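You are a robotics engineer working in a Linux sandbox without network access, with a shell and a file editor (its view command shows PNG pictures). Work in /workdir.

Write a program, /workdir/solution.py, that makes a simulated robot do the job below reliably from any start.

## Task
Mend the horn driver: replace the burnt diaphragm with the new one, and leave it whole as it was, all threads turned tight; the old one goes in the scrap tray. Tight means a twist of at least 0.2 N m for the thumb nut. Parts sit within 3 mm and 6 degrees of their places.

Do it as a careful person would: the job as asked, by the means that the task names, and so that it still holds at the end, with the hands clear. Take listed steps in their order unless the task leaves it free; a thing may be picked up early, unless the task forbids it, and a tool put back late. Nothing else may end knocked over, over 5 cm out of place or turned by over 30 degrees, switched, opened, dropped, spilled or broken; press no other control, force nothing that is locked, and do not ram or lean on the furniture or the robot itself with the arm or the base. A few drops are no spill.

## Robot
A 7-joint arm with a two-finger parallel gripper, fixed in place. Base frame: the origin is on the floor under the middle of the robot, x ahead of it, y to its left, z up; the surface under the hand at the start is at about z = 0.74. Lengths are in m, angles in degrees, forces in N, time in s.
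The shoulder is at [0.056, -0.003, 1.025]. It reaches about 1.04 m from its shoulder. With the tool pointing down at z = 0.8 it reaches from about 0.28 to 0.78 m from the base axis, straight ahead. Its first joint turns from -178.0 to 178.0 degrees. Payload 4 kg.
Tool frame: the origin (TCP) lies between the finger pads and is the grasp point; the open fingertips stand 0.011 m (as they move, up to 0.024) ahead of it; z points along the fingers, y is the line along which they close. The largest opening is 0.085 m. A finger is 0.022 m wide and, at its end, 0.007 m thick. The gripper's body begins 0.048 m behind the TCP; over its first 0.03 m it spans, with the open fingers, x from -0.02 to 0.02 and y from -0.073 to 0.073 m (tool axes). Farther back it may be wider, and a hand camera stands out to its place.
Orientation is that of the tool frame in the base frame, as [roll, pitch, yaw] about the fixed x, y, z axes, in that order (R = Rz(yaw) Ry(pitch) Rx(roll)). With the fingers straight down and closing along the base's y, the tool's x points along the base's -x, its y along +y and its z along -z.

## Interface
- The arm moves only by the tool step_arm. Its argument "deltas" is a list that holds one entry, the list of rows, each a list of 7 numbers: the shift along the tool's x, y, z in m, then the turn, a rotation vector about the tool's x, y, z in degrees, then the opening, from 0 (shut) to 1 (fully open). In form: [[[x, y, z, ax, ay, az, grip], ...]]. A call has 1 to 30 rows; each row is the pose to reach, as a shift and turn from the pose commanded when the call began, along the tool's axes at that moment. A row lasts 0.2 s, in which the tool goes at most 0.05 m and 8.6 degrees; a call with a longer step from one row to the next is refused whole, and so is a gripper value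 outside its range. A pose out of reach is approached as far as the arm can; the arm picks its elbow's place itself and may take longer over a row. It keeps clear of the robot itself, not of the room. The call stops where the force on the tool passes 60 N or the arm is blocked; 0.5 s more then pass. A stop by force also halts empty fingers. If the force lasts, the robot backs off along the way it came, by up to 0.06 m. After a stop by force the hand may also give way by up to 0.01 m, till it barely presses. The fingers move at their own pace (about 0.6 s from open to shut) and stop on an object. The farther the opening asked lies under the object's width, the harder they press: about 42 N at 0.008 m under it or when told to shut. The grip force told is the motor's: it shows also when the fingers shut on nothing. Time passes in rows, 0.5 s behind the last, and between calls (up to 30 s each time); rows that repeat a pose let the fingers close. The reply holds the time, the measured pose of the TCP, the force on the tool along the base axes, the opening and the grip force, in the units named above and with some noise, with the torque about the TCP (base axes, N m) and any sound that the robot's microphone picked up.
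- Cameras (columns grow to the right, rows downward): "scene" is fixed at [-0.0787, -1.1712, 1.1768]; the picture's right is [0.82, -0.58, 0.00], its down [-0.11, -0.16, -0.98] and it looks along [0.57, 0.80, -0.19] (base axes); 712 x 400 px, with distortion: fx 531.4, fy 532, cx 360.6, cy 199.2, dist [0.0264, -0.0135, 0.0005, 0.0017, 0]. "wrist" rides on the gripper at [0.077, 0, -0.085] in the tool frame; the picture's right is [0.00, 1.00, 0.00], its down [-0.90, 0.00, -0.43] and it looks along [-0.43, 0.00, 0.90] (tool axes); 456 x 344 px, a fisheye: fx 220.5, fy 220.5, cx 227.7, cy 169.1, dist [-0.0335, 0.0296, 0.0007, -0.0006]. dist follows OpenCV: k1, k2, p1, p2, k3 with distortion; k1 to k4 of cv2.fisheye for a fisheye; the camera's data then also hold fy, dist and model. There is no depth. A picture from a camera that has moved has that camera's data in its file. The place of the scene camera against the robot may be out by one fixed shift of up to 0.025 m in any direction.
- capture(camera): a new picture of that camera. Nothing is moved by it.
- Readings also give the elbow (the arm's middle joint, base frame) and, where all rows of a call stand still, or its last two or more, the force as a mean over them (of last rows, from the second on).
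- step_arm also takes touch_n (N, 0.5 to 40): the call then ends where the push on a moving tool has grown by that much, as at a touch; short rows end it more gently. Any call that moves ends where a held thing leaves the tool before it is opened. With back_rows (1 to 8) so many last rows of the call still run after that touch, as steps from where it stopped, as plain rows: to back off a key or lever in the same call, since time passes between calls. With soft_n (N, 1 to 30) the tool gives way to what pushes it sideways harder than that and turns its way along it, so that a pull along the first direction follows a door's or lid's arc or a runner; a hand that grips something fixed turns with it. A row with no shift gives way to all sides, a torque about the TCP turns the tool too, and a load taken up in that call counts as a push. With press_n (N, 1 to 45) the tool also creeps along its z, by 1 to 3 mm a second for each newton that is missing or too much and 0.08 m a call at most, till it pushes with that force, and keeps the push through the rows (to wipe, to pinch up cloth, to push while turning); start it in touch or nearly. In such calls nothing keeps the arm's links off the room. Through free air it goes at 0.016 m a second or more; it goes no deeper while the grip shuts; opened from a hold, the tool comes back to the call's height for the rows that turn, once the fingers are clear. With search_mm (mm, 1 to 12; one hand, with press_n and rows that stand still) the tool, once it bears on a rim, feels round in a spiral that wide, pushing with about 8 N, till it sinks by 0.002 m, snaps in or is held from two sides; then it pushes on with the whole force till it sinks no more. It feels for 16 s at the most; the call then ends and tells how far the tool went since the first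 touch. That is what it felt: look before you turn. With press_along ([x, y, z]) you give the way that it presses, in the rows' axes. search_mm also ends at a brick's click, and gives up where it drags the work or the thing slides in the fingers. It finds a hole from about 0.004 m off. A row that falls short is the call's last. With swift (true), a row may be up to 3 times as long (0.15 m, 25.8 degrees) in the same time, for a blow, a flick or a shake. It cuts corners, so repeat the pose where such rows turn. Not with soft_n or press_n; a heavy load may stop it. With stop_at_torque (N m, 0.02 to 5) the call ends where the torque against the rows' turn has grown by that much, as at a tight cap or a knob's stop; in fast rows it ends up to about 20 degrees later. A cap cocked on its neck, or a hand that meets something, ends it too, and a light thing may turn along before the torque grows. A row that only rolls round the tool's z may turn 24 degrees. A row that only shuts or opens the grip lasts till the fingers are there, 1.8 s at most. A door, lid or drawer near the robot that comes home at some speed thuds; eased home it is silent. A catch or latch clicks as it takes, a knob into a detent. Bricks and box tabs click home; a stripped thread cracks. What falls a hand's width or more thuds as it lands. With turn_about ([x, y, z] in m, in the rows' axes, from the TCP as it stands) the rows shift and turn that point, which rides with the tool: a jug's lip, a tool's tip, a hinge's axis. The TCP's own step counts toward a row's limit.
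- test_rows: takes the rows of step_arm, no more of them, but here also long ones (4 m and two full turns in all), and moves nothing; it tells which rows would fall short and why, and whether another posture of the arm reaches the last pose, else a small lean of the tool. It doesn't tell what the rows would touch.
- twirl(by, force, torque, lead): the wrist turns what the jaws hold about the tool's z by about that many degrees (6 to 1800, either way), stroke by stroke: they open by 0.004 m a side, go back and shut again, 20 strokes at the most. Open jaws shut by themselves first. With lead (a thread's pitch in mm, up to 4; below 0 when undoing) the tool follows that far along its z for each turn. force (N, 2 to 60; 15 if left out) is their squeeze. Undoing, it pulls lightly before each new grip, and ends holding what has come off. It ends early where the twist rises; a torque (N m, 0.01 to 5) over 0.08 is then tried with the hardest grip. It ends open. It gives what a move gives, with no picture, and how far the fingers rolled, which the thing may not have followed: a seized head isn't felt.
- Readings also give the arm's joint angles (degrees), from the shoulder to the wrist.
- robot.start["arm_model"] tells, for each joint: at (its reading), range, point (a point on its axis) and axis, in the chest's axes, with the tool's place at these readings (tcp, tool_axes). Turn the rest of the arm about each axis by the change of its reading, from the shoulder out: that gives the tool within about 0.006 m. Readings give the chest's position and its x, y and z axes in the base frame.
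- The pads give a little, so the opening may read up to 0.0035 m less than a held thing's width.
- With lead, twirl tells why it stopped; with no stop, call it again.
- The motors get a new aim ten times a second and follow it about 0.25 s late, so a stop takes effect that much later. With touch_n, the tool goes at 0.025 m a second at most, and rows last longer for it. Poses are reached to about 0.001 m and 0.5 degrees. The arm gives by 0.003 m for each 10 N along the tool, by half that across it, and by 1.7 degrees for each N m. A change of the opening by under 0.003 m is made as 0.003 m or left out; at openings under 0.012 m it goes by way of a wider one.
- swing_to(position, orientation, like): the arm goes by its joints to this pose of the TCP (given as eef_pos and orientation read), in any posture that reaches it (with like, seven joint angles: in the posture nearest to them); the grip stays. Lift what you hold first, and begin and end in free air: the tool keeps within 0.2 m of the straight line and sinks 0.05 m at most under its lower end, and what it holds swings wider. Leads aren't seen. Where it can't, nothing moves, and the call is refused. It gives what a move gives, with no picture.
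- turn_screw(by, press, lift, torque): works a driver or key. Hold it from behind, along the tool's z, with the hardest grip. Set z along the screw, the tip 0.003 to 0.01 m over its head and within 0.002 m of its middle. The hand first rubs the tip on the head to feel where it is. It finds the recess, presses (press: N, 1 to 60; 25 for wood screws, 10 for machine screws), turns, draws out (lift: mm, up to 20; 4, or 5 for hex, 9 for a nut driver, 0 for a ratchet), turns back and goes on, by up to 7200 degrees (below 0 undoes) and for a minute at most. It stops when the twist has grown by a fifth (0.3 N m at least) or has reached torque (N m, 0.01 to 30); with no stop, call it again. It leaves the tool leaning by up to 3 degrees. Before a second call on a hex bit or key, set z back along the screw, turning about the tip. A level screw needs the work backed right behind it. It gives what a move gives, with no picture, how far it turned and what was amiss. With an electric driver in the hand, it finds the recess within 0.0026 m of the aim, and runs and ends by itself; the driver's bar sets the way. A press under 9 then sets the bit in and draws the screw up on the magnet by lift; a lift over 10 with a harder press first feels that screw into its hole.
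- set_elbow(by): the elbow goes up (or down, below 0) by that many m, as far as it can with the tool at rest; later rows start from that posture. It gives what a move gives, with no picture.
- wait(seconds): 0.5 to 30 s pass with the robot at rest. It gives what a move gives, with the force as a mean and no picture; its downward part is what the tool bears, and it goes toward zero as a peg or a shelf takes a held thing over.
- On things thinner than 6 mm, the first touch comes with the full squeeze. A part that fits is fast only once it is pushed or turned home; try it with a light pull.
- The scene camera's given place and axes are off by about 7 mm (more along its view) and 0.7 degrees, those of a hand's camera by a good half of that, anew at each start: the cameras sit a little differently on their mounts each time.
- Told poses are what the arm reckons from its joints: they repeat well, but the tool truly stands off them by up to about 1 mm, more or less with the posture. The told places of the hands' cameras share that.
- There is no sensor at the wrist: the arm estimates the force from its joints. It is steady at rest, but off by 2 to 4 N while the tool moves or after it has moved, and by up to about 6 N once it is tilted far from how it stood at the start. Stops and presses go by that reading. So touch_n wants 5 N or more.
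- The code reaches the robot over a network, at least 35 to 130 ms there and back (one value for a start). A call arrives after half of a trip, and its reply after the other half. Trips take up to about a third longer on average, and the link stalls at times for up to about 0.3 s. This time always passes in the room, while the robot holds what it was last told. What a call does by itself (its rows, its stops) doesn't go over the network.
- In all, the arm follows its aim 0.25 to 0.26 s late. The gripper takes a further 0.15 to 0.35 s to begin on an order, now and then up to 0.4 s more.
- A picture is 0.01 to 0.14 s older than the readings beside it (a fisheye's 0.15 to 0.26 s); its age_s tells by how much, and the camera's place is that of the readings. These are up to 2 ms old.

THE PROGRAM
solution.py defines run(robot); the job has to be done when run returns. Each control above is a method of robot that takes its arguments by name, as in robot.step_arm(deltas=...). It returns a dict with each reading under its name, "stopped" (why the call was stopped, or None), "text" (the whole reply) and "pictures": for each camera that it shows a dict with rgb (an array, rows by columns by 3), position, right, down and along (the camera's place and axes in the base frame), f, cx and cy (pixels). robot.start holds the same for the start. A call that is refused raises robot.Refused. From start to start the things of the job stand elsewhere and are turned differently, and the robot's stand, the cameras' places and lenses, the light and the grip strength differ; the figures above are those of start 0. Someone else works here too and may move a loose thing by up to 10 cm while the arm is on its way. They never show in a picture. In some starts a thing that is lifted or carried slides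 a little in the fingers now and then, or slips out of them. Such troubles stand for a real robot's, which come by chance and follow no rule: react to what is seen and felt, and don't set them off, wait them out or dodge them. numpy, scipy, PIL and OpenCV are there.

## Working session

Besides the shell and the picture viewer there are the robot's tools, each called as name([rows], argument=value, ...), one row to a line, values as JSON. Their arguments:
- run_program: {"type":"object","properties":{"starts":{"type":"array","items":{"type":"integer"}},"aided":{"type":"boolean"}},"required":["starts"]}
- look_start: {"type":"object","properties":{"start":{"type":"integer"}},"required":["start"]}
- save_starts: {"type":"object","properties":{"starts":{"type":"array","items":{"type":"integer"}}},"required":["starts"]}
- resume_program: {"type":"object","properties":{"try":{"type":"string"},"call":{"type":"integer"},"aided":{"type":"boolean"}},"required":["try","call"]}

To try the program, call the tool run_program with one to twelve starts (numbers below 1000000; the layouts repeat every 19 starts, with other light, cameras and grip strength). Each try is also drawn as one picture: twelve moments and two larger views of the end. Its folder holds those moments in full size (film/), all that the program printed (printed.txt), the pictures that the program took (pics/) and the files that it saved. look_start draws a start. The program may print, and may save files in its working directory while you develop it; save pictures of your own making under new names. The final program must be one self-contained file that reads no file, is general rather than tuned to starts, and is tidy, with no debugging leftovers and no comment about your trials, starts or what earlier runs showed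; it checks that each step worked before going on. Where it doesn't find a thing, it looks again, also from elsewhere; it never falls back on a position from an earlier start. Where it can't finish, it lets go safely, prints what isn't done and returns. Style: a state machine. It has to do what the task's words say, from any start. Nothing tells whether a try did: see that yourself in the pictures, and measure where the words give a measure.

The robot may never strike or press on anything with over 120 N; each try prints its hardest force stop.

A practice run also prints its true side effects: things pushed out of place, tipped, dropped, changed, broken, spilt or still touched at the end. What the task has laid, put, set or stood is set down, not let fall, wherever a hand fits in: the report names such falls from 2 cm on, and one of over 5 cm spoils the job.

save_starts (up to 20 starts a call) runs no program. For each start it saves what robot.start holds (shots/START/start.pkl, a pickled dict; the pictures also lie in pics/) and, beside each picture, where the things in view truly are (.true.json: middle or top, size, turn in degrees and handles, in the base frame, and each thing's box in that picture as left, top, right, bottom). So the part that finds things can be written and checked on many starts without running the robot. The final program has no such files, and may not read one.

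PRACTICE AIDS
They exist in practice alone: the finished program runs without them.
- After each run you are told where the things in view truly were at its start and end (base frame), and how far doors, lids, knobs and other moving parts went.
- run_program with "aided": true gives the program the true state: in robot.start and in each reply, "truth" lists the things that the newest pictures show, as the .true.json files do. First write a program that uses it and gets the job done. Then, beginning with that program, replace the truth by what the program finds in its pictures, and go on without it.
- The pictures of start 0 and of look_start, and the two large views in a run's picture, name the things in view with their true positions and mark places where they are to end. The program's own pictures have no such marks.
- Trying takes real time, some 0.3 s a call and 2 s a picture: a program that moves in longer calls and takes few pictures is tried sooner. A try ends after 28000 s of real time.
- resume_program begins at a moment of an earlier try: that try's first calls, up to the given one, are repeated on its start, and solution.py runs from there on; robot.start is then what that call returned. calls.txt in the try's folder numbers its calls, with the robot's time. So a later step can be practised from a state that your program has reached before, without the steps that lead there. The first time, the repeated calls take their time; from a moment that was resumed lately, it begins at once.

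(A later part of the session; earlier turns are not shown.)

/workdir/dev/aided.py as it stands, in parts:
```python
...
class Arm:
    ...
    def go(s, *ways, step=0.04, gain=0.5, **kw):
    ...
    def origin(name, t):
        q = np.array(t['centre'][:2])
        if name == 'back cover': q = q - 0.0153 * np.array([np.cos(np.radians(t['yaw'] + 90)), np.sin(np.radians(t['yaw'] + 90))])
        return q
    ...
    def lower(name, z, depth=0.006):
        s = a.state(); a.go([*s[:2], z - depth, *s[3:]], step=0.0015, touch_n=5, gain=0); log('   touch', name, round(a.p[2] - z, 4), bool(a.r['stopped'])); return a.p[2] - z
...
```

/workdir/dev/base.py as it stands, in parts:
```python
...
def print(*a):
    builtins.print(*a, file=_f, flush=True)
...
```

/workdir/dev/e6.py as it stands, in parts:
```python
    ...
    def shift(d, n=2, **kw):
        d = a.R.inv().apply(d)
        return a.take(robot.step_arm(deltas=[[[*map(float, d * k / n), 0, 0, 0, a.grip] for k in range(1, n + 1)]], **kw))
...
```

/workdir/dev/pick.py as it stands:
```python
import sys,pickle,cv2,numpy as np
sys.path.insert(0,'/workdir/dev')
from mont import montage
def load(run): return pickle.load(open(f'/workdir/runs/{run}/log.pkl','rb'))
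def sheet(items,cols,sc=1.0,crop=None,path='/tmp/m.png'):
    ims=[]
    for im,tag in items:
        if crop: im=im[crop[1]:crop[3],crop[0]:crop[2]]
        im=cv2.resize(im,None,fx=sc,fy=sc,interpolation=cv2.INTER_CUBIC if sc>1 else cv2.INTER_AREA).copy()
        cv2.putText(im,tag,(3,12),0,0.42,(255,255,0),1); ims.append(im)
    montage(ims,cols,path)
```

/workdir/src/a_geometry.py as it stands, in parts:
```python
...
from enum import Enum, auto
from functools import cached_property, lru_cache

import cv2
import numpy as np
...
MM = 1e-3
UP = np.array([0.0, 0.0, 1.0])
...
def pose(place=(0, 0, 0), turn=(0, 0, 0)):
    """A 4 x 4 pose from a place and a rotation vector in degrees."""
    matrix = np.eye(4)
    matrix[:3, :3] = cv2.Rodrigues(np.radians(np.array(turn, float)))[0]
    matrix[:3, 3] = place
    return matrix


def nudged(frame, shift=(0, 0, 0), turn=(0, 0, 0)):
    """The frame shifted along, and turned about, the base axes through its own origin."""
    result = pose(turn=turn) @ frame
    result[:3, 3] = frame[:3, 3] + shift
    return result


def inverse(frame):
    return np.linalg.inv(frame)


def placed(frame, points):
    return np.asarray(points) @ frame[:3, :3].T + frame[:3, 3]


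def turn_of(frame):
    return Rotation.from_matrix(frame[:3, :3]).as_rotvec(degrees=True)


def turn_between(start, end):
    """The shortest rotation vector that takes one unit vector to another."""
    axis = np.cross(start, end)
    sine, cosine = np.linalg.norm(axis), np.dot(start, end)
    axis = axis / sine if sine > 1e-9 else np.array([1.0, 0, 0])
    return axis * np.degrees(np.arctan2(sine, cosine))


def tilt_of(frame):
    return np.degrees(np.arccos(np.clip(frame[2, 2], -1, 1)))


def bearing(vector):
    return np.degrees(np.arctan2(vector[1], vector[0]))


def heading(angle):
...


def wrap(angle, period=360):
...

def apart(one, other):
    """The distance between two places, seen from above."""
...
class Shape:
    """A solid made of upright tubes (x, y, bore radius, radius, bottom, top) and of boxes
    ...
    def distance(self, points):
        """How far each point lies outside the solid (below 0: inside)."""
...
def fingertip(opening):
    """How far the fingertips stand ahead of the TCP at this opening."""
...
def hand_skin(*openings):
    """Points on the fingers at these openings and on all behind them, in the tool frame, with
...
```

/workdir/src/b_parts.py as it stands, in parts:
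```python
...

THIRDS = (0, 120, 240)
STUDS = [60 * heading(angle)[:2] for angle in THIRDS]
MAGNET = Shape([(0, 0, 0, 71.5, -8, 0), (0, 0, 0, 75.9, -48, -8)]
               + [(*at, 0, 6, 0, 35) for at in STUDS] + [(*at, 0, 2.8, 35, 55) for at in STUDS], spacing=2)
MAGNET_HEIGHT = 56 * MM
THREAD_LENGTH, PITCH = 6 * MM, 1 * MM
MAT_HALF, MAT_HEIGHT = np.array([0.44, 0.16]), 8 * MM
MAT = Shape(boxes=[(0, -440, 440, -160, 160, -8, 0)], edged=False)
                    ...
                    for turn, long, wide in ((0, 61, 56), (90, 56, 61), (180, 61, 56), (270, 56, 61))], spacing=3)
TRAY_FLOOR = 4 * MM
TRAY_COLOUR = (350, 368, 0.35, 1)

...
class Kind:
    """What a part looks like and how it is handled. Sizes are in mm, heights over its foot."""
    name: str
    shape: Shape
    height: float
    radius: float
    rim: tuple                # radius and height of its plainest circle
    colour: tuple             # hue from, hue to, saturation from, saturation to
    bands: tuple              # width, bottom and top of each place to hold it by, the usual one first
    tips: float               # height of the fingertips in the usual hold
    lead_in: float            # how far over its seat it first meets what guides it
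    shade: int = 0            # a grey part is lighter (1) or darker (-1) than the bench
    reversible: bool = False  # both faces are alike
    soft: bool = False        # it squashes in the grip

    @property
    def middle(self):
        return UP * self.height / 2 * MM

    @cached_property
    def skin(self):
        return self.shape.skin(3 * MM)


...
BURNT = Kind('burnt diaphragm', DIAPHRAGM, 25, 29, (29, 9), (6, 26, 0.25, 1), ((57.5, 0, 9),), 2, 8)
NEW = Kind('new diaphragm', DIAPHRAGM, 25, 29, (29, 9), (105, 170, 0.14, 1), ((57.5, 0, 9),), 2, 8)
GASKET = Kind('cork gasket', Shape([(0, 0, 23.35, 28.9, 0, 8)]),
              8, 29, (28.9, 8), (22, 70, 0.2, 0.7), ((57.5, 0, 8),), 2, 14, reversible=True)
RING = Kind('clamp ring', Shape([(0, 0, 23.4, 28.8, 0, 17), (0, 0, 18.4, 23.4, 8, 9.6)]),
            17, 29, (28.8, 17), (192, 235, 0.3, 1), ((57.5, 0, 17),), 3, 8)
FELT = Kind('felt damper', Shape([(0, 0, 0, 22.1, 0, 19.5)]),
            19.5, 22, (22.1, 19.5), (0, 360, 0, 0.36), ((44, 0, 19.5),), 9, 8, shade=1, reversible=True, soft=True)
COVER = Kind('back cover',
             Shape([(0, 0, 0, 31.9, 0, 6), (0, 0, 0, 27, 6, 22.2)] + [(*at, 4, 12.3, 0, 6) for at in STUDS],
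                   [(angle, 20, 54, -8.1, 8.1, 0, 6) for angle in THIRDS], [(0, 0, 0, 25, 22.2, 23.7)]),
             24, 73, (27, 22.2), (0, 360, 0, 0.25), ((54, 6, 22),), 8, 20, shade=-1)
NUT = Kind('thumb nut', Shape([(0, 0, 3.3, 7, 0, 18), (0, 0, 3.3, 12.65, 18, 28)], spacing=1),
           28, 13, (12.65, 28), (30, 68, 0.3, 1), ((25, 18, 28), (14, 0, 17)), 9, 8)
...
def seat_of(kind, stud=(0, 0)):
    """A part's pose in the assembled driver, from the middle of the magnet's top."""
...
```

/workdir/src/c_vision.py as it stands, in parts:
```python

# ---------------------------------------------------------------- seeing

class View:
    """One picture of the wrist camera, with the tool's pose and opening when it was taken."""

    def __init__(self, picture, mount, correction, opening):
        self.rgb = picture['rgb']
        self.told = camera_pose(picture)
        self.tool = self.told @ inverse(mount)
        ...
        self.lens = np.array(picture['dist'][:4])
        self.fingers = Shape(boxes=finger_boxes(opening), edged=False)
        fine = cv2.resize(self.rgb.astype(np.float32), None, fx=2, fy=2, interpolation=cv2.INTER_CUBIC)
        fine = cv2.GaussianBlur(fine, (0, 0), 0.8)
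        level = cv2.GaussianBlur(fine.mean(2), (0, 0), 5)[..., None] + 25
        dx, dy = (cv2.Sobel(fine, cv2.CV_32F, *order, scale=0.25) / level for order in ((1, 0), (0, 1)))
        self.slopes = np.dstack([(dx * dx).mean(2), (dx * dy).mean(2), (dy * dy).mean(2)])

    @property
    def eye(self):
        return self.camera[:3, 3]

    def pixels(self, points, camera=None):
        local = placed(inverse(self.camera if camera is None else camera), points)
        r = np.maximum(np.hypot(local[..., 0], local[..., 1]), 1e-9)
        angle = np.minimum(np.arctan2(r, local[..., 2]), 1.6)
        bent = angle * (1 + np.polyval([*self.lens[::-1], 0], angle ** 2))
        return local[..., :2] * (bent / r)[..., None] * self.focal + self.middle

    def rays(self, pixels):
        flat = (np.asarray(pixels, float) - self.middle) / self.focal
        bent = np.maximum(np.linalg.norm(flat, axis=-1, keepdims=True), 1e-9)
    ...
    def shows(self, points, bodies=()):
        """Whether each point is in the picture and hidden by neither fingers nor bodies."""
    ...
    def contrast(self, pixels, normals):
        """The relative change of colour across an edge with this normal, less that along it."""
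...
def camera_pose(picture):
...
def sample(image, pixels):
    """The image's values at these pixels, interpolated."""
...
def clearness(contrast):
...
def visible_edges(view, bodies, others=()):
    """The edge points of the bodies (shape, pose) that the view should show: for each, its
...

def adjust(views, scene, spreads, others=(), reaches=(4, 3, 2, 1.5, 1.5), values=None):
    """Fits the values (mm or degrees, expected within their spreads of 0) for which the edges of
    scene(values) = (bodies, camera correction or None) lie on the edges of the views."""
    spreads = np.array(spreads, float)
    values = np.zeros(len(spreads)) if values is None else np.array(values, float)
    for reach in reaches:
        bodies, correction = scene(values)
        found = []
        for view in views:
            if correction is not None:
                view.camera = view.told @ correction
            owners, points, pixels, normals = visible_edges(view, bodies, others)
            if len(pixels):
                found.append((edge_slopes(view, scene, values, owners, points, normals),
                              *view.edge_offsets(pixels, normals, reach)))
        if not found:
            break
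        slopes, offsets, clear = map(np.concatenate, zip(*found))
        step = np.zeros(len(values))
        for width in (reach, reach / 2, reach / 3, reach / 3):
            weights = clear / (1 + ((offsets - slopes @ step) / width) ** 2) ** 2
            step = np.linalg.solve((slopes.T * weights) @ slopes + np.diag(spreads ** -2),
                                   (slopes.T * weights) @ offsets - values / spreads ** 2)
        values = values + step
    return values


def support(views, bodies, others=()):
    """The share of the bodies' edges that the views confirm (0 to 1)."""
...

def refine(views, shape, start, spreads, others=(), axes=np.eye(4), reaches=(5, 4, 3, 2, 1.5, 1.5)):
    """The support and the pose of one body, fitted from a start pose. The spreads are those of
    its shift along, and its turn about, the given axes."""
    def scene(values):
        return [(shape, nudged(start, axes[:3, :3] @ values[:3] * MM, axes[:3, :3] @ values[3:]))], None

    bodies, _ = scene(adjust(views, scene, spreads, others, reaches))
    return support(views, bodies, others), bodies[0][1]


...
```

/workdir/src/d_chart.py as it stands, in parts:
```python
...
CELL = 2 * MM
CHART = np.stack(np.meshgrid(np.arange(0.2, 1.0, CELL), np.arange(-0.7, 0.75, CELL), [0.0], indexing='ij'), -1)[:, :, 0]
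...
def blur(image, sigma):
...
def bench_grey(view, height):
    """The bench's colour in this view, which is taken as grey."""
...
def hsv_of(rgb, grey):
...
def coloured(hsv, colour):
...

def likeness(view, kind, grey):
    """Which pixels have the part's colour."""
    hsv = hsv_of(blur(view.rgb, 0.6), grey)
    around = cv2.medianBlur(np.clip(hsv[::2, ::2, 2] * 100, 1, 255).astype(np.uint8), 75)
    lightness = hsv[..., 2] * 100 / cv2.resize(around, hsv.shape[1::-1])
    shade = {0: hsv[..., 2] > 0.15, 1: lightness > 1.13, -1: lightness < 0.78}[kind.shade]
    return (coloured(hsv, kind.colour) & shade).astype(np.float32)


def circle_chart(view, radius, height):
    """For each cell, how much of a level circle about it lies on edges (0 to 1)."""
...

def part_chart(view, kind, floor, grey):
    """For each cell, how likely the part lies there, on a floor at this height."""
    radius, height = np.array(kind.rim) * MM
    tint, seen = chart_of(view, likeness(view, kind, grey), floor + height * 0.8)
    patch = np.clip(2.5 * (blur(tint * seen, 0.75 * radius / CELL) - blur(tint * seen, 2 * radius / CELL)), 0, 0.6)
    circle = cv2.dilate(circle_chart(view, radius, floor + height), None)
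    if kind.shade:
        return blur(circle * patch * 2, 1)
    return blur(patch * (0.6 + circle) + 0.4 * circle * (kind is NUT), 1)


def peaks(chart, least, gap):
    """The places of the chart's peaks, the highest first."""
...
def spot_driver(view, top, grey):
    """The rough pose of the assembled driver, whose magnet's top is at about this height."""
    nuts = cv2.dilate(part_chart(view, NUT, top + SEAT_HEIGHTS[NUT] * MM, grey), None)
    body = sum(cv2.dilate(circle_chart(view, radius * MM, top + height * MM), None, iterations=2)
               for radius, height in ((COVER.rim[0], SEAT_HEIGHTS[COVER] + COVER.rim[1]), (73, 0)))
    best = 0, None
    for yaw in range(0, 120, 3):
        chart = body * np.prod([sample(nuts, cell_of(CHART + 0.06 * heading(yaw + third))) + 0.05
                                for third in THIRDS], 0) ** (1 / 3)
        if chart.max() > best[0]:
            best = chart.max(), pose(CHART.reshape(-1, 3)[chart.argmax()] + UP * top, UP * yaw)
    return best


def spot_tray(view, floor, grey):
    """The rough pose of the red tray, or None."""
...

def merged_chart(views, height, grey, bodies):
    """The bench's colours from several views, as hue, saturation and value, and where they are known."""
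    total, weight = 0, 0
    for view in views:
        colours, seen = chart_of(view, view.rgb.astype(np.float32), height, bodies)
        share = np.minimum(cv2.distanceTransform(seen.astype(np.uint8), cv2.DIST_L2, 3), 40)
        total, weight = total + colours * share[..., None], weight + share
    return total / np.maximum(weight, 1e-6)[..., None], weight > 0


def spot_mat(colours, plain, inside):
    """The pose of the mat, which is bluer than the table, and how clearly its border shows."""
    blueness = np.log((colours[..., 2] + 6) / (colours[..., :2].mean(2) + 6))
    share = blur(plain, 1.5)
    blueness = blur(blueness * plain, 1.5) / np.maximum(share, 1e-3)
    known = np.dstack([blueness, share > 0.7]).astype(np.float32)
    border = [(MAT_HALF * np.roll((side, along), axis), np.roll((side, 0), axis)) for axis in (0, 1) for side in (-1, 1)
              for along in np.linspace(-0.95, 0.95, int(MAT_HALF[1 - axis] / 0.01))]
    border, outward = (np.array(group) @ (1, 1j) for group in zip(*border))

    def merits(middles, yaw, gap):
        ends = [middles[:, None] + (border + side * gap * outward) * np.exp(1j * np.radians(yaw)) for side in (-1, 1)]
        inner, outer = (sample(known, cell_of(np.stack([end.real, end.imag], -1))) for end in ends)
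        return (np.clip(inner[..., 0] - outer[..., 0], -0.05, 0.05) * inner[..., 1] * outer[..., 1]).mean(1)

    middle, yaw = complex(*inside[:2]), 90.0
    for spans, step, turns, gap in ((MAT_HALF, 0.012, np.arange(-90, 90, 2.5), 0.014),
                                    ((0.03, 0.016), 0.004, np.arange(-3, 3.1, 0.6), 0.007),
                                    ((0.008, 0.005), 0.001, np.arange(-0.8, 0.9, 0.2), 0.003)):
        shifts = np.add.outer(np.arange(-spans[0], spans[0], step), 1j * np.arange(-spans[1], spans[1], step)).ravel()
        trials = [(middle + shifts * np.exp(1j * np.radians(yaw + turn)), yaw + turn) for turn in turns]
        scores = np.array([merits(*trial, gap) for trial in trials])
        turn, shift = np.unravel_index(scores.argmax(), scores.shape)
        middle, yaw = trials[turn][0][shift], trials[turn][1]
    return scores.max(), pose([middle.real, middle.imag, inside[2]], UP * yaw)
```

```bash
cd /workdir; python - <<'E'
import re
def sub(path, old, new):
    s=open(path).read(); assert s.count(old)==1,(path,old[:50],s.count(old)); open(path,'w').write(s.replace(old,new))

# ---- vision
s=open('src/c_vision.py').read()
i=s.index('def refine(')
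s=s[:i]+'''def bodies_of(members, frame):
    """The bodies of a thing that is made of these members (shape, pose in it) and has this pose."""
    return [(shape, frame @ own) for shape, own in members]


def refine(views, members, start, spreads, others=(), axes=np.eye(4)):
    """The fit of one thing from a start pose. The spreads are those of its shift along, and its
    turn about, the given axes."""
    def moved(values):
        return nudged(start, axes[:3, :3] @ values[:3] * MM, axes[:3, :3] @ values[3:])

    found = moved(adjust(views, lambda values: (bodies_of(members, moved(values)), None), spreads, others))
    return Fit(support(views, bodies_of(members, found), others), found)


def best_shift(views, bodies, span, others=()):
    """The level shift, of up to span, that lays the bodies' edges best on those of the views, and its merit."""
    steps = np.linspace(-span, span, 2 * int(span / MM) + 1)
    shifts = np.array(list(itertools.product(steps, steps, [0])))
    merits, count = -np.linalg.norm(shifts, axis=1), 10
    for view in views:
        owners, points, _, normals = visible_edges(view, bodies, others)
        some = slice(None, None, 1 + len(points) // 200)
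        world = np.array([placed(bodies[owner][1], point) for owner, point in zip(owners[some], points[some])])
        if len(world):
            merits = merits + clearness(view.contrast(view.pixels(world + shifts[:, None]), normals[some]) / 2).sum(1)
            count += len(world)
    return shifts[merits.argmax()], merits.max() / count


def match(views, members, starts, span, spreads, others=(), keep=3):
    """The best fit from those starts that look most promising after a level shift."""
    shifts = [best_shift(views, bodies_of(members, start), span, others) for start in starts]
    order = np.argsort([-merit for _, merit in shifts])[:keep]
    return best_of(refine(views, members, nudged(starts[index], shifts[index][0]), spreads, others) for index in order)


def best_of(fits):
    return max(fits, key=lambda fit: fit.support, default=Fit(0, np.eye(4)))
'''
s=s.replace('''# ---------------------------------------------------------------- seeing

''','''# ---------------------------------------------------------------- seeing

class Fit(NamedTuple):
    support: float
    pose: np.ndarray


''')
s=s.replace("reaches=(4, 3, 2, 1.5, 1.5), values=None","reaches=(5, 4, 3, 2, 1.5, 1.5), values=None")
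open('src/c_vision.py','w').write(s)
sub('src/a_geometry.py','from functools import cached_property, lru_cache\n','from functools import cached_property, lru_cache\nfrom typing import NamedTuple\n')

# ---- parts
sub('src/b_parts.py','''    @cached_property
    def skin(self):''','''    @property
    def members(self):
        return [(self.shape, np.eye(4))]

    @cached_property
    def skin(self):''')
sub('src/b_parts.py',"(192, 235, 0.3, 1), ((57.5, 0, 17),), 3, 8)","(192, 235, 0.3, 1), ((57.5, 0, 17),), 3, 8, reversible=True)")
sub('src/b_parts.py',"THIRDS = (0, 120, 240)\n","TABLE_HEIGHT = 0.74\nTHIRDS = (0, 120, 240)\n")
sub('src/b_parts.py',"MAGNET_HEIGHT = 56 * MM\n","MAGNET_HEIGHT, CAP_HEIGHT = 56 * MM, 59 * MM\n")

# ---- chart
sub('src/d_chart.py','''def likeness(view, kind, grey):
    """Which pixels have the part's colour."""''','''def likeness(view, kind, grey, known=()):
    """Which pixels have the part's colour and show none of the known bodies."""''')
sub('src/d_chart.py','''    return (coloured(hsv, kind.colour) & shade).astype(np.float32)
''','''    mask = (coloured(hsv, kind.colour) & shade).astype(np.float32)
    for shape, frame in known:
        outline = cv2.convexHull(view.pixels(placed(frame, shape.points * 1.1)).round().astype(np.int32))
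        cv2.fillConvexPoly(mask, outline, 0)
    return mask
''')
sub('src/d_chart.py',"def part_chart(view, kind, floor, grey):","def part_chart(view, kind, floor, grey, known=()):")
sub('src/d_chart.py',"likeness(view, kind, grey), floor","likeness(view, kind, grey, known), floor")
sub('src/d_chart.py',"    best = 0, None\n    for yaw in range(0, 120, 3):","    fits = []\n    for yaw in range(0, 120, 3):")
sub('src/d_chart.py','''        if chart.max() > best[0]:
            best = chart.max(), pose(CHART.reshape(-1, 3)[chart.argmax()] + UP * top, UP * yaw)
    return best
''','''        fits.append(Fit(chart.max(), pose(CHART.reshape(-1, 3)[chart.argmax()] + UP * top, UP * yaw)))
    return best_of(fits)
''')
sub('src/d_chart.py','def merged_chart(views, height, grey, bodies):\n    """The bench\'s colours from several views, as hue, saturation and value, and where they are known."""','def merged_chart(views, height, bodies):\n    """The bench\'s colours from several views, and where they are known."""')
sub('src/d_chart.py','"""The pose of the mat, which is bluer than the table, and how clearly its border shows."""','"""The pose of the mat, which is bluer than the table."""')
sub('src/d_chart.py','return scores.max(), pose([middle.real','return pose([middle.real')
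E
cat > src/e_arm.py <<'E'


# ---------------------------------------------------------------- the arm

FULL_OPENING = 85 * MM
YAW_RANGE = 160
FLIP = pose(turn=(180, 0, 0))


class Setback(Exception):
    """A step did not go as planned."""


def tool_pose(place, yaw, lean=(0, 0)):
    """The tool pointing down, its camera toward the yaw, and then leant about the base's x and y."""
    return pose(place, (*lean, 0)) @ pose(turn=UP * yaw) @ FLIP


def backed(tool, distance):
    return tool @ pose(-UP * distance)


class Arm:
    def __init__(self, robot):
        self.robot = robot
        model = robot.start['arm_model']
        base, shoulder, _, elbow, _, wrist, _ = np.array(model['point'])
        self.shoulder = np.array(robot.start['chest position']) + (*base[:2], shoulder[2])
        self.hand_length = np.linalg.norm(wrist - model['tcp'])
        self.span = np.linalg.norm(elbow - shoulder) + np.linalg.norm(wrist - elbow) - 4 * MM
        self.grip = FULL_OPENING
        self.read(robot.start)
        self.mount = inverse(self.tool) @ camera_pose(robot.start['pictures']['wrist'])
        self.correction = np.eye(4)
        self.shunned = []

    def read(self, reply, aim=None, trust=0.5):
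        """Takes in a reply, and draws the commanded pose toward the measured one by the trust."""
        self.tool = pose(reply['eef_pos'], Rotation.from_euler('xyz', reply['orientation'], degrees=True)
                         .as_rotvec(degrees=True))
        self.opening, self.gripping = reply['opening'], reply['gripper_force'] > 1
        self.stopped = reply['stopped'] or ''
        miss = np.eye(4) if aim is None else inverse(aim) @ self.tool
        if aim is None or self.stopped or (trust and np.linalg.norm(miss[:3, 3]) > 2.5 * MM):
            self.aim = self.tool
        else:
            self.aim = aim @ pose(trust * miss[:3, 3], trust * turn_of(miss))

    def azimuth(self, place):
        return bearing(place - self.shoulder)

    def values(self, tool):
        """A tool pose as place, yaw and lean, with the yaw as the wrist has to turn to it."""
        lean = turn_between(UP, -tool[:3, 2])
        azimuth = self.azimuth(tool[:3, 3])
        yaw = bearing(pose(turn=-lean)[:3, :3] @ tool[:3, 0])
        return np.array([*tool[:3, 3], azimuth + wrap(yaw - azimuth), *lean[:2]])

    def twist(self, tool):
        """How far the wrist is turned from its middle in this pose."""
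        return self.values(tool)[3] - self.azimuth(tool[:3, 3])

    def upright(self, place, twist=0):
        """The tool pointing down at a place, or leant as far as reach needs it."""
        return self.within_reach(tool_pose(place, self.azimuth(place) + twist))

    def stretch(self, tool):
        return np.linalg.norm(tool[:3, 3] - self.hand_length * tool[:3, 2] - self.shoulder)

    def reaches(self, tool):
        return 0.34 < self.stretch(tool) < self.span and abs(self.twist(tool)) <= YAW_RANGE

    def within_reach(self, tool):
        """The pose leant outward by as little as it takes to reach it."""
        axis = heading(self.azimuth(tool[:3, 3]) - 90)
        for angle in np.arange(0, 45, 0.5):
            leant = nudged(tool, turn=axis * angle)
            if self.stretch(leant) < self.span:
                break
        return leant

    def is_at(self, tool):
        miss = inverse(tool) @ self.tool
        return np.linalg.norm(miss[:3, 3]) < 3 * MM and np.linalg.norm(turn_of(miss)) < 2.5

    def send(self, rows, trust=0.5, **options):
        rows = [[*map(float, row), float(self.grip / FULL_OPENING)] for row in rows]
        aim = self.aim @ pose(rows[-1][:3], rows[-1][3:6])
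        self.read(self.robot.step_arm(deltas=[rows], **options), aim, trust)

    def between(self, start, end, step):
        """The poses after the start and up to the end, in rows of at most this step."""
        first, last = self.values(start), self.values(end)
        turn = abs(last[3] - first[3]) + 1.5 * np.linalg.norm(last[4:] - first[4:])
        count = int(np.ceil(max(np.linalg.norm(last[:3] - first[:3]) / step, turn / 8.2, 1)))
        return [tool_pose(way[:3], way[3], way[4:]) for way in np.linspace(first, last, count + 1)[1:]]

    def move(self, *ways, step=0.03, **options):
        """Moves through the poses, till the last or till something stops it."""
        poses = [row for pair in zip((self.aim, *ways), ways) for row in self.between(*pair, step)]
        for first in range(0, len(poses), 20):
            steps = [inverse(self.aim) @ row for row in poses[first:first + 20]]
            self.send([[*row[:3, 3], *turn_of(row)] for row in steps], **options)
            if self.stopped:
                break

    def feel(self, goal, step=1.5 * MM, force=5):
        """Moves gently toward the goal, and tells whether it met something."""
        self.move(goal, step=step, touch_n=force, trust=0)
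        return 'force' in self.stopped

    def set_grip(self, opening):
        self.grip = min(opening, FULL_OPENING)
        self.send([[0] * 6], trust=0)

    def stroke(self, opening, twist, pitch=0.0):
        """Sets the grip, then rolls to this twist of the wrist, following a thread of this pitch."""
        self.grip = opening
        angle = self.twist(self.aim) - twist
        self.send([[0, 0, pitch * turned / 360, 0, 0, turned]
                   for turned in np.linspace(0, angle, int(np.ceil(abs(angle) / 23)) + 1)], trust=0)

    def feel_for_hole(self):
        self.send([[0] * 6] * 3, press_n=8, search_mm=3)
        self.aim = self.tool

    def twirl_tight(self, torque):
        """Turns the nut between the fingers on, and tells whether the twist has reached the torque."""
        self.read(self.robot.twirl(by=720, force=20, torque=torque, lead=PITCH / MM))
        self.grip = self.opening
        return 'torque asked' in self.stopped

    def swing(self, tool):
        self.read(self.robot.swing_to(
            position=tool[:3, 3].tolist(), like=[0, 0, 0, 95, 0, 60, 0],
            orientation=Rotation.from_matrix(tool[:3, :3]).as_euler('xyz', degrees=True).tolist()))

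    def look(self):
        return View(self.robot.capture(camera='wrist')['pictures']['wrist'], self.mount, self.correction, self.opening)
E
cat > src/f_bench.py <<'E'


# ---------------------------------------------------------------- what stands where

class Place(Enum):
    SEAT = 'in its seat'
    LOOSE = 'loose on its stud'
    BENCH = 'on the bench'
    TRAY = 'in the scrap tray'
    HAND = 'in the hand'
    ASTRAY = 'lying astray'
    LOST = 'not to be found'


@dataclass(eq=False)
class Part:
    kind: Kind
    seat: np.ndarray
    place: Place
    pose: np.ndarray

    @property
    def middle(self):
        return placed(self.pose, self.kind.middle)


class Bench:
    """All that is known of the bench and the things on it. The room is a chart of how far each
    cell is from anything that is not bare table or mat."""

    def __init__(self, driver, mat, tray, room, grey):
        self.driver, self.mat, self.tray, self.room, self.grey = driver, mat, tray, room, grey
        self.nuts = [Part(NUT, seat_of(NUT, stud), Place.SEAT, driver @ seat_of(NUT, stud)) for stud in STUDS]
        self.stack = {kind: Part(kind, seat_of(kind), Place.SEAT, driver @ seat_of(kind))
                      for kind in (COVER, FELT, RING, GASKET, BURNT, NEW)}
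        self.stack[NEW].place = Place.LOST
        self.parts = [*self.nuts, *self.stack.values()]

    @property
    def level(self):
        """The height of the mat's top."""
        return self.driver[2, 3] - MAGNET_HEIGHT

    def move_driver(self, driver):
        for part in self.parts:
            if part.place in (Place.SEAT, Place.LOOSE):
                part.pose = driver @ inverse(self.driver) @ part.pose
        self.driver = driver
        self.mat[2, 3] = self.tray[2, 3] = self.level

    def members(self, without=None):
        """The magnet and the parts that are in their seats."""
        return [(MAGNET, np.eye(4))] + [(part.kind.shape, part.seat) for part in self.lying(without)
                                        if part.place is Place.SEAT]

    def lying(self, without=None):
        return [part for part in self.parts if part is not without and part.place not in (Place.HAND, Place.LOST)]

    def bodies(self, without=None):
        return [(MAGNET, self.driver), (TRAY, self.tray)] + [(part.kind.shape, part.pose) for part in self.lying(without)]

    def neighbours(self, part):
        """The bodies that may hide some of a part."""
        return [(shape, frame) for shape, frame in self.bodies(part) if apart(frame[:3, 3], part.middle) < 0.18]

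    def lookalikes(self, part):
        return [(other.kind.shape, other.pose) for other in self.lying(part)
                if not other.kind.shade and abs(other.kind.colour[0] - part.kind.colour[0]) < 30]

    def columns(self, without=None):
        """Upright cylinders (middle, radius, top) that enclose everything."""
        columns = [(self.driver[:3, 3], 0.076, self.driver[2, 3] + 0.055), (self.tray[:3, 3], 0.088, self.level + 0.025)]
        for part in self.lying(without):
            skin = placed(part.pose, part.kind.skin)
            columns.append((part.middle, np.hypot(*(skin - part.middle)[:, :2].T).max(), skin[:, 2].max()))
        return columns

    def beyond_mat(self, places):
        """How far each place lies outside the mat (below 0: on it)."""
        return (np.abs(placed(inverse(self.mat), places)[..., :2]) - MAT_HALF).max(-1)

    def in_tray(self, place):
        return (np.abs(placed(inverse(self.tray), place)) < (0.058, 0.053, 0.04)).all()

    def floor(self, place):
        return self.level + (TRAY_FLOOR if self.in_tray(place) else -MAT_HEIGHT * (self.beyond_mat(place) > 0))

    def clearance(self, points, margins=0.0, without=None):
        """The least room that the points have beyond their margins."""
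        low = points[:, 2] < self.level + 0.16
        points, margins = points[low], np.broadcast_to(margins, low.shape)[low]
        gaps = points[:, 2] - self.level + MAT_HEIGHT
        for shape, frame in [(MAT, self.mat), (TRAY_BOTTOM, self.tray), *self.bodies(without)]:
            near = (np.hypot(*(points - frame[:3, 3])[:, :2].T) < 0.11) | (shape is MAT)
            if near.any():
                gaps[near] = np.minimum(gaps[near], shape.distance(placed(inverse(frame), points[near])))
        return (gaps - margins).min(initial=0.1)

    def hand_clearance(self, tool, openings, without=None):
        points, margins = hand_skin(*openings)
        return self.clearance(placed(tool, points), margins, without)

    def overhang(self, tool):
        """How far the hand sticks out behind or beside the mat, where other things stand."""
        points = placed(tool, hand_skin(FULL_OPENING)[0][::5])
        along, back = placed(inverse(self.mat), points)[:, :2].T
        back = back * np.sign(self.mat[0, 1]) - 0.5 * (points[:, 2] - self.level)
        return max((back - MAT_HALF[1]).max(), (np.abs(along) - MAT_HALF[0] - 0.08).max(), 0)

    def off_seat(self, part):
        """A part's pose as seen from its seat."""
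        return inverse(self.driver @ part.seat) @ part.pose

    def place_of(self, part):
        """What a part's pose makes of it."""
        miss = self.off_seat(part)
        if np.hypot(*miss[:2, 3]) < 2.6 * MM and tilt_of(miss) < 5:
            if part.kind is NUT and miss[2, 3] < THREAD_LENGTH + 3.5 * MM:
                return Place.LOOSE
            if abs(miss[2, 3]) < 2.6 * MM and (part.kind is not COVER or abs(wrap(bearing(miss[:, 0]), 120)) < 4):
                return Place.SEAT
        if tilt_of(part.pose) < 4 and abs(part.pose[2, 3] - self.floor(part.middle)) < 3 * MM:
            skin = placed(part.pose, part.kind.skin)
            if min(shape.distance(placed(inverse(frame), skin)).min() for shape, frame in self.bodies(part)) > 5 * MM:
                return Place.ASTRAY if self.in_tray(part.middle) else Place.BENCH
        return Place.ASTRAY

    def spots(self, part, start):
        """Free, flat places for a part, each with a cost, those nearest to the start first."""
        radius = part.kind.radius * MM
        places = CHART[::6, ::6].reshape(-1, 3)
        beyond = self.beyond_mat(places)
        free = (self.room[::6, ::6].ravel() > radius + 0.015) & (np.abs(beyond) > radius + 0.018)
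        free &= (beyond < 0) | ((places[:, 0] < self.mat[0, 3]) & (beyond < 0.11))
        way = (places - start)[:, :2]
        costs = np.linalg.norm(way, axis=1) + 0.04 * (beyond > 0)
        for middle, size, top in self.columns(part):
            tall = top > self.level + 0.05
            free &= np.hypot(*(places - middle)[:, :2].T) > size + radius + (0.045 if tall else 0.03)
            if apart(middle, start) > size + 0.03:
                along = np.clip(way @ (middle - start)[:2] / ((way ** 2).sum(1) + 1e-9), 0, 1)
                costs += 0.08 * (np.linalg.norm(along[:, None] * way - (middle - start)[:2], axis=1) < size + radius)
        return [(costs[index], places[index] + UP * self.floor(places[index]))
                for index in np.argsort(costs) if free[index]]


# ---------------------------------------------------------------- choosing holds

SQUEEZE, SPARE = 9 * MM, 14 * MM
MOST_LEAN = 62


@dataclass(eq=False)
class Grasp:
    """A way to hold a part: its pose in the tool frame, its width there, the opening from which
    the fingers shut, and the tilt at which it can be set down (0 is upright)."""
    hold: np.ndarray
    width: float
    opening: float
    rest: float
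    cost: float

    @property
    def openings(self):
        return self.opening, self.width

    @property
    def straight(self):
        return tilt_of(self.hold) > 172 and self.hold[2, 3] > fingertip(self.width)


def pitch_of(hold):
    """The angle about the fingers' closing line from the tool's back to the part's axis."""
    return np.degrees(np.arctan2(hold[0, 2], -hold[2, 2]))


def resting(kind, hold, rest):
    """The tool's pose when the held part rests at this tilt on a floor, over the origin."""
    tool = FLIP @ pose(turn=(0, pitch_of(hold) - rest, 0))
    if rest == 0:
        tool = pose(turn=turn_between((tool @ hold)[:3, 2], UP)) @ tool
    middle = placed(tool @ hold, kind.middle)
    return nudged(tool, (-middle[0], -middle[1], -placed(tool @ hold, kind.skin)[:, 2].min()))


def can_rest(kind, hold, rest, openings):
    tool = resting(kind, hold, rest)
    points, margins = hand_skin(*openings)
    return 180 - tilt_of(tool) <= MOST_LEAN and (placed(tool, points)[:, 2] > margins).all()


def usual_grasp(kind):
    width = kind.bands[0][0] * MM
    return Grasp(inverse(pose(UP * (kind.tips * MM + fingertip(width))) @ FLIP), width, width + SPARE, 0, 0)


@lru_cache(None)
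def other_grasps(kind):
    """Holds from all round the closing line, for a part that lies on its side, head or askew."""
    grasps = []
    halfway = 85 if kind is NUT else 58
    for (size, bottom, top), pitch, depth, offset, spare in itertools.product(
            kind.bands, range(-180, 180, 6), (12, 7, 4, 1, -2), (0, -5, 5), (SPARE, SPARE / 2)):
        width = size * MM
        hold = inverse(pose(UP * (bottom + top) / 2 * MM, (0, pitch, 0)) @ FLIP
                       @ pose((offset * MM, 0, depth * MM - fingertip(width))))
        line = placed(hold, np.outer(np.arange(bottom + 0.25, top, 0.5) * MM, UP))
        touch = 0.5 * ((np.abs(line[:, 0]) < 10 * MM) & (line[:, 2] < fingertip(width) - MM)).sum()
        fingers = hand_skin(width + 4 * MM)[0]
        if touch < 4 or kind.shape.distance(placed(inverse(hold), fingers[fingers[:, 2] > -0.05])).min() < MM:
            continue
        rest = next((rest for rest in (0, halfway, -halfway) if can_rest(kind, hold, rest, (width + spare, width))), None)
        cost = 40 + 3 * (10 - min(touch, 10)) + 25 * (spare < SPARE) + abs(offset) + max(4 - depth, 0)
        if rest is not None:
            cost += (180 - tilt_of(resting(kind, hold, rest))) ** 2 / 80
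        grasps.append(Grasp(hold, width, width + spare, rest, cost))
    return grasps


def pose_cost(arm, bench, tool):
    """How awkward a pose is to get to, about in degrees of turning."""
    stretch = arm.stretch(tool)
    failures = sum(apart(failed[:3, 3], tool[:3, 3]) < 0.04 and np.linalg.norm(turn_of(inverse(failed) @ tool)) < 25
                   for failed in arm.shunned)
    return (0.1 * abs(arm.values(tool)[3] - arm.values(arm.aim)[3]) + 1500 * bench.overhang(tool) + 150 * failures
            + 1000 * max(stretch - arm.span + 0.012, 0) + 400 * max(0.46 - stretch, 0))


def plan_grasp(arm, bench, part, grasps, suits):
    """The best of these grasps that is clear all the way, and the tool's pose for it, or None."""
    tilt = tilt_of(part.pose)
    if 5 < tilt < 175:
        first = bearing(part.pose[2, :2])
    else:
        first = 0 if part.kind is COVER else bearing(bench.driver[:3, 0] @ part.pose[:3, :3])
    options = []
    for spin in first + np.arange(0, 360, 15):
        frame = part.pose @ pose(turn=UP * spin)
        slope = np.degrees(np.arcsin(min(abs(frame[2, 1]), 1)))
        for grasp in grasps:
            lean = np.degrees(np.arccos(np.clip(-frame[2, :3] @ grasp.hold[2, :3], -1, 1)))
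            if lean <= MOST_LEAN and slope < 45:
                detour = 0 if grasp.rest == 0 else 200 if grasp.rest is not None and tilt > 120 else 400
                options.append((grasp.cost + detour + lean ** 2 / 80 + slope, frame, grasp))
    best = np.inf, None
    for cost, frame, grasp in sorted(options, key=lambda option: option[0]):
        if cost >= best[0]:
            break
        tool = frame @ inverse(grasp.hold)
        if not (arm.reaches(tool) and arm.reaches(backed(tool, 0.02))):
            continue
        if any(bench.hand_clearance(backed(tool, back), grasp.openings[:1 if back else 2], part) < 0
               for back in (0, 0.015, 0.035)):
            continue
        as_it_lies = wrap(pitch_of(grasp.hold) - pitch_of(inverse(tool)))
        found = Grasp(inverse(tool) @ part.pose, grasp.width, grasp.opening,
                      as_it_lies if grasp.rest is None else grasp.rest, cost)
        room = bench.hand_clearance(nudged(tool, UP * 0.008), grasp.openings[:1], part)
        cost += pose_cost(arm, bench, tool) + 3000 * max(0.007 - room, 0)
        if cost < best[0]:
            best = min(best, (cost + 100 * (not suits(found)), (found, tool)), key=lambda option: option[0])
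    return best[1]


def plan_fit(arm, bench, part, grasp):
    """The turn of the held part about its axis at which the hand has room at its seat, or None."""
    spins = [0] if part.kind is COVER else np.arange(0, 360, 60) - bearing(grasp.hold[0, :2])
    options = []
    for spin in spins if grasp.straight else []:
        tool = bench.driver @ part.seat @ pose(turn=UP * spin) @ inverse(grasp.hold)
        if arm.reaches(nudged(tool, UP * 0.02)) and bench.hand_clearance(tool, grasp.openings, part) > -MM:
            options.append((pose_cost(arm, bench, tool), spin))
    return min(options)[1] if options else None


def plan_set_down(arm, bench, part, grasp):
    """Where on the bench, and at what yaw, to set the held part down: a frame for resting()."""
    rest = resting(part.kind, grasp.hold, grasp.rest)
    best = np.inf, None
    for cost, spot in bench.spots(part, arm.aim[:3, 3]):
        if 1000 * cost >= best[0]:
            break
        for yaw in arm.values(arm.aim)[3] + np.arange(0, 360, 20):
            frame = pose(spot, UP * yaw)
            tool = frame @ rest
            if arm.stretch(nudged(tool, UP * 0.07)) < arm.span and arm.reaches(tool):
                radial = abs(tool[:3, 2] @ heading(arm.azimuth(spot)))
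                total = 1000 * cost + 3 * pose_cost(arm, bench, tool) + 150 * radial
                if total < best[0] and bench.hand_clearance(nudged(tool, UP * 0.012), grasp.openings[:1], part) > 0.008:
                    best = total, frame
    if best[1] is None:
        raise Setback(f'there is no free place for the {part.kind.name}')
    return best[1]


def plan_scrap(arm, bench, grasp):
    """Where in the tray to lay the held diaphragm: a frame for resting(), leant if reach needs it."""
    rest = resting(BURNT, grasp.hold, grasp.rest)
    points, margins = hand_skin(grasp.opening)
    best = np.inf, None
    for x, y, yaw in itertools.product(range(-24, 25, 6), range(-18, 19, 6), range(0, 360, 30)):
        frame = pose(placed(bench.tray, (x * MM, y * MM, TRAY_FLOOR)), UP * (bearing(bench.tray[:, 0]) + yaw))
        raised = nudged(frame @ rest, UP * 0.025)
        lean = turn_of(arm.within_reach(raised) @ inverse(raised))
        frame = nudged(frame, UP * BURNT.radius * MM * np.sin(np.radians(np.linalg.norm(lean))), lean)
        tool = frame @ rest
        cost = np.hypot(x, y) + 4 * np.linalg.norm(lean)
        if cost < best[0] and arm.reaches(tool):
            room = (TRAY.distance(placed(inverse(bench.tray) @ tool, points)) - margins).min()
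            cost += pose_cost(arm, bench, tool) + 4000 * max(0.008 - room, 0)
            if cost < best[0] and room > 2 * MM:
                best = cost, frame
    return best[1]


def route(arm, bench, goal, load):
    """Poses that take the hand and its load (points in the tool frame) over all that is in the way."""
    points = np.vstack([hand_skin(round(arm.grip, 3))[0][::2], load])
    ways = [arm.aim, *arm.between(arm.aim, goal, 0.025)]
    columns = bench.columns() + [(bench.driver[:3, 3], np.inf, bench.level + 0.008)]
    heights = []
    for way in ways:
        world = placed(way, points)
        heights.append(way[2, 3] + max(0, *((top + 0.011 - world[np.hypot(*(world - middle)[:, :2].T) < size + 0.012, 2])
                                            .max(initial=0) for middle, size, top in columns)))
    heights = np.minimum(np.maximum.accumulate(heights), np.maximum.accumulate(heights[::-1])[::-1])
    heights = np.max([heights, [*heights[1:], 0], [0, *heights[:-1]]], 0)
    return [arm.within_reach(nudged(way, UP * (height - way[2, 3]))) for way, height in zip(ways, heights)] + [goal]
E
python - <<'E'
p='/workdir/src/b_parts.py'; s=open(p).read()
s=s.replace("TRAY_FLOOR = 4 * MM\n","TRAY_BOTTOM, TRAY_FLOOR = Shape(boxes=[(0, -61, 61, -56, 56, 0, 4)], edged=False), 4 * MM\n"); open(p,'w').write(s)
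E
cat > src/g_find.py <<'E'


# ---------------------------------------------------------------- finding things

CONFIRMED = 0.38
FIXED = 0.01


def chart_bench(views):
    """The bench as the views show it, or None if the driver or the tray is not in them."""
    level = TABLE_HEIGHT + MAT_HEIGHT
    grey = bench_grey(views[-1], level)
    score, driver = best_of(spot_driver(view, level + MAGNET_HEIGHT, grey) for view in views)
    trays = [spot_tray(view, level, grey) for view in views]
    trays = [tray for tray in trays if tray is not None]
    if score < 0.45 or not trays:
        return None
    colours, seen = merged_chart(views, level, [(Shape([(0, 0, 0, 82, -56, 72)], edged=False), driver)])
    _, saturation, value = np.moveaxis(hsv_of(blur(colours, 0.8), grey), -1, 0)
    plain = seen & (saturation < 0.14) & (value > 0.5) & (value < 1.4)
    room = CELL * cv2.distanceTransform(cv2.medianBlur(plain.astype(np.uint8), 3), cv2.DIST_L2, 3)
    return Bench(driver, spot_mat(colours, plain, driver[:3, 3] - UP * MAGNET_HEIGHT), trays[0], room, grey)


def calibrate_camera(views, members, driver):
    """The driver's fit, and the correction to the camera's told pose, from views at several yaws."""
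    def scene(values):
        frame = nudged(driver, (*values[:2] * MM, 0), UP * values[2])
        return bodies_of(members, frame), pose(values[3:6] * MM, values[6:])

    shifts = [best_shift([view], bodies_of(members, driver), 12 * MM)[0][:2] / MM for view in views]
    slopes = np.vstack([np.c_[np.eye(2), -view.told[:2, :2]] for view in views])
    x, y, right, down = np.linalg.lstsq(slopes, np.concatenate(shifts), rcond=None)[0]
    bodies, correction = scene(adjust(views, scene, (9, 9, 3, 4, 4, 4, 0.6, 0.6, 0.6), (), (8, 6, 5, 4, 3, 2, 1.5, 1.5),
                                      (x, y, 0, right, down, 0, 0, 0, 0)))
    return Fit(support(views, bodies), bodies[0][1]), correction


def fit_driver(view, bench, without=None, others=()):
    """The driver's fit near its last pose or, failing that, wherever the view shows its round plate."""
    members, spreads = bench.members(without), (2, 2, FIXED, FIXED, FIXED, 1)
    fit = refine([view], members, bench.driver, spreads, others)
    if fit.support < CONFIRMED:
        top = bench.driver[2, 3]
        starts = [pose(middle + UP * top, UP * (bearing(bench.driver[:, 0]) + turn))
                  for middle in peaks(circle_chart(view, 72 * MM, top), 0.15, 0.02)[:2] for turn in range(-56, 60, 8)]
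        fit = best_of([fit, match([view], members, starts, 6 * MM, spreads, others)])
    return fit


def fit_tray(view, bench, others):
    starts = [start for start in (bench.tray, spot_tray(view, bench.level, bench.grey)) if start is not None]
    starts = [nudged(start, turn=UP * turn) for start in starts for turn in (0, 90)]
    return match([view], [(TRAY, np.eye(4))], starts, 14 * MM, (3, 3, FIXED, FIXED, FIXED, 3), others)


def own_turn(kind):
    """The spread of a part's turn about its axis, which shows only on the cover."""
    return 3 if kind is COVER else FIXED


def fit_lying(view, bench, part):
    """The fit of a part that is thought to lie where it was."""
    return match([view], part.kind.members, [part.pose], 4 * MM,
                 (3, 3, FIXED, FIXED, FIXED, own_turn(part.kind)), bench.neighbours(part))


def fit_on_stud(view, bench, nut):
    starts = [bench.driver @ nut.seat @ pose(UP * rise * MM) for rise in (0, 3, 6, 10)]
    return best_of(refine([view], NUT.members, start, (0.05, 0.05, 3, FIXED, FIXED, FIXED), bench.neighbours(nut))
                   for start in starts)


def fit_held(view, bench, part, grasp, opening):
    """The fit of the held part, which may have slid or turned between the pads."""
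    squash = np.eye(4)
    if part.kind.soft:
        squash[:3, :3] -= (1 - opening / grasp.width) * np.outer(grasp.hold[1, :3], grasp.hold[1, :3])
    spreads = (1.5, 0.3, 0.7, 0.7, 2, 2 if part.kind is COVER else FIXED)

    def fit_from(slide, pitch):
        start = view.tool @ nudged(grasp.hold, slide, (0, pitch, 0))
        return refine([view], [(part.kind.shape, squash)], start, spreads, bench.neighbours(part), view.tool)

    fit = fit_from((0, 0, 0), 0)
    if fit.support < CONFIRMED + 0.1:
        fit = best_of([fit] + [fit_from((x * MM, 0, z * MM), pitch)
                               for x, z, pitch in itertools.product((-3, 0, 3), (0, 3), (-14, 0, 14))])
    return fit


def hints(view, bench, part):
    """The places at which the view may show a lost part, the likeliest first."""
    kind, known = part.kind, bench.lookalikes(part)
    on_bench, on_driver = (part_chart(view, kind, floor, bench.grey, known) for floor in (bench.level, bench.driver[2, 3]))
    over_driver = np.hypot(*(CHART - bench.driver[:3, 3])[..., :2].T).T < 0.075
    nearness = 0.5 + 0.5 * np.exp(-np.hypot(*(CHART - part.middle)[..., :2].T).T / 0.2)
    chart = np.where(over_driver, on_driver, on_bench) * nearness * (bench.beyond_mat(CHART) < 0.2)
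    return peaks(chart.astype(np.float32), 0.07, 0.03)


def coloured_middle(views, bench, part, hint):
    """The place near the hint at which the views agree best on the part's colour."""
    grid = hint + UP * (bench.level - MAT_HEIGHT) + np.mgrid[-45:46:3, -45:46:3, 4:140:4].reshape(3, -1).T * MM
    votes = -np.linalg.norm(grid - grid[0] * UP - hint, axis=1)
    for view in views:
        size = 0.8 * part.kind.rim[0] * MM * view.focal[0] / np.linalg.norm(view.eye - grid.mean(0))
        votes += np.sqrt(sample(blur(likeness(view, part.kind, bench.grey, bench.lookalikes(part)), size), view.pixels(grid)))
    return grid[votes.argmax()]


def attitudes(kind, tilts):
    """The part about its middle, at these tilts in all directions."""
    return [pose(turn=tilt * heading(direction)) @ pose(turn=UP * spin) @ pose(-kind.middle)
            for tilt in tilts if tilt <= 90 or not kind.reversible
            for direction in (range(0, 360, 60 if kind is COVER else 30) if tilt % 180 else [0])
            for spin in (range(0, 120, 15) if kind is COVER else [0])]


def study(views, bench, part, hint):
    """The fit of a lost part near a hint: lying level if it can be, else in any attitude."""
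    kind, middle = part.kind, coloured_middle(views, bench, part, hint)
    others = [(shape, frame) for shape, frame in bench.bodies(part) if apart(frame[:3, 3], hint) < 0.2]
    floors = {bench.floor(middle + 0.01 * heading(angle)) for angle in THIRDS}
    if apart(middle, bench.driver[:3, 3]) < 0.075:
        floors = {bench.driver[2, 3], (bench.driver @ part.seat)[2, 3] + THREAD_LENGTH * (kind is NUT)}

    def laid(attitude, place, floor):
        return nudged(attitude, (*place[:2], floor - placed(attitude, kind.skin)[:, 2].min()))

    def touching(fit):
        return fit if abs(bench.clearance(placed(fit.pose, kind.skin), without=part)) < 5 * MM else Fit(0, fit.pose)

    starts = [laid(*start) for start in itertools.product(attitudes(kind, (0, 180)), (middle, hint), floors)]
    level = touching(match(views, kind.members, starts, 8 * MM, (3, 3, FIXED, FIXED, FIXED, own_turn(kind)), others, 5))
    if level.support > CONFIRMED + 0.17:
        return level
    tilted = attitudes(kind, (0, 15, 35, 160, 180) if kind is COVER else (0, 15, 35, 55, 72, 90, 115, 140, 162, 180))
    starts = [laid(attitude, middle, max(floors)) for attitude in tilted]
    starts = [start if abs(placed(start, kind.middle)[2] - middle[2]) < 0.012 else nudged(attitude, middle)
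              for start, attitude in zip(starts, tilted)]
    free = touching(match(views, kind.members, starts, 7 * MM, (3, 3, 3, 8, 8, 8), others, 8))
    return free if free.support > level.support + 0.04 else level
E
cat > src/h_job.py <<'E'


# ---------------------------------------------------------------- the job

LOOKOUTS = [tool_pose((0.50, 0.03, 1.12), 0, (0, -30)), tool_pose((0.40, 0.03, 1.10), 0, (0, -10)),
            tool_pose((0.47, -0.27, 1.06), -20, (0, -20)), tool_pose((0.47, 0.30, 1.06), 20, (0, -20))]
HOVER = 0.06
NUT_SHUT, NUT_OPEN = 16 * MM, 34 * MM
STROKES = int(np.ceil(360 * THREAD_LENGTH / PITCH / (2 * YAW_RANGE)))
TIGHT = 0.3
PATIENCE = 24


class State(Enum):
    SURVEY = auto()
    CALIBRATE = auto()
    CHOOSE = auto()
    SEARCH = auto()
    UNSCREW = auto()
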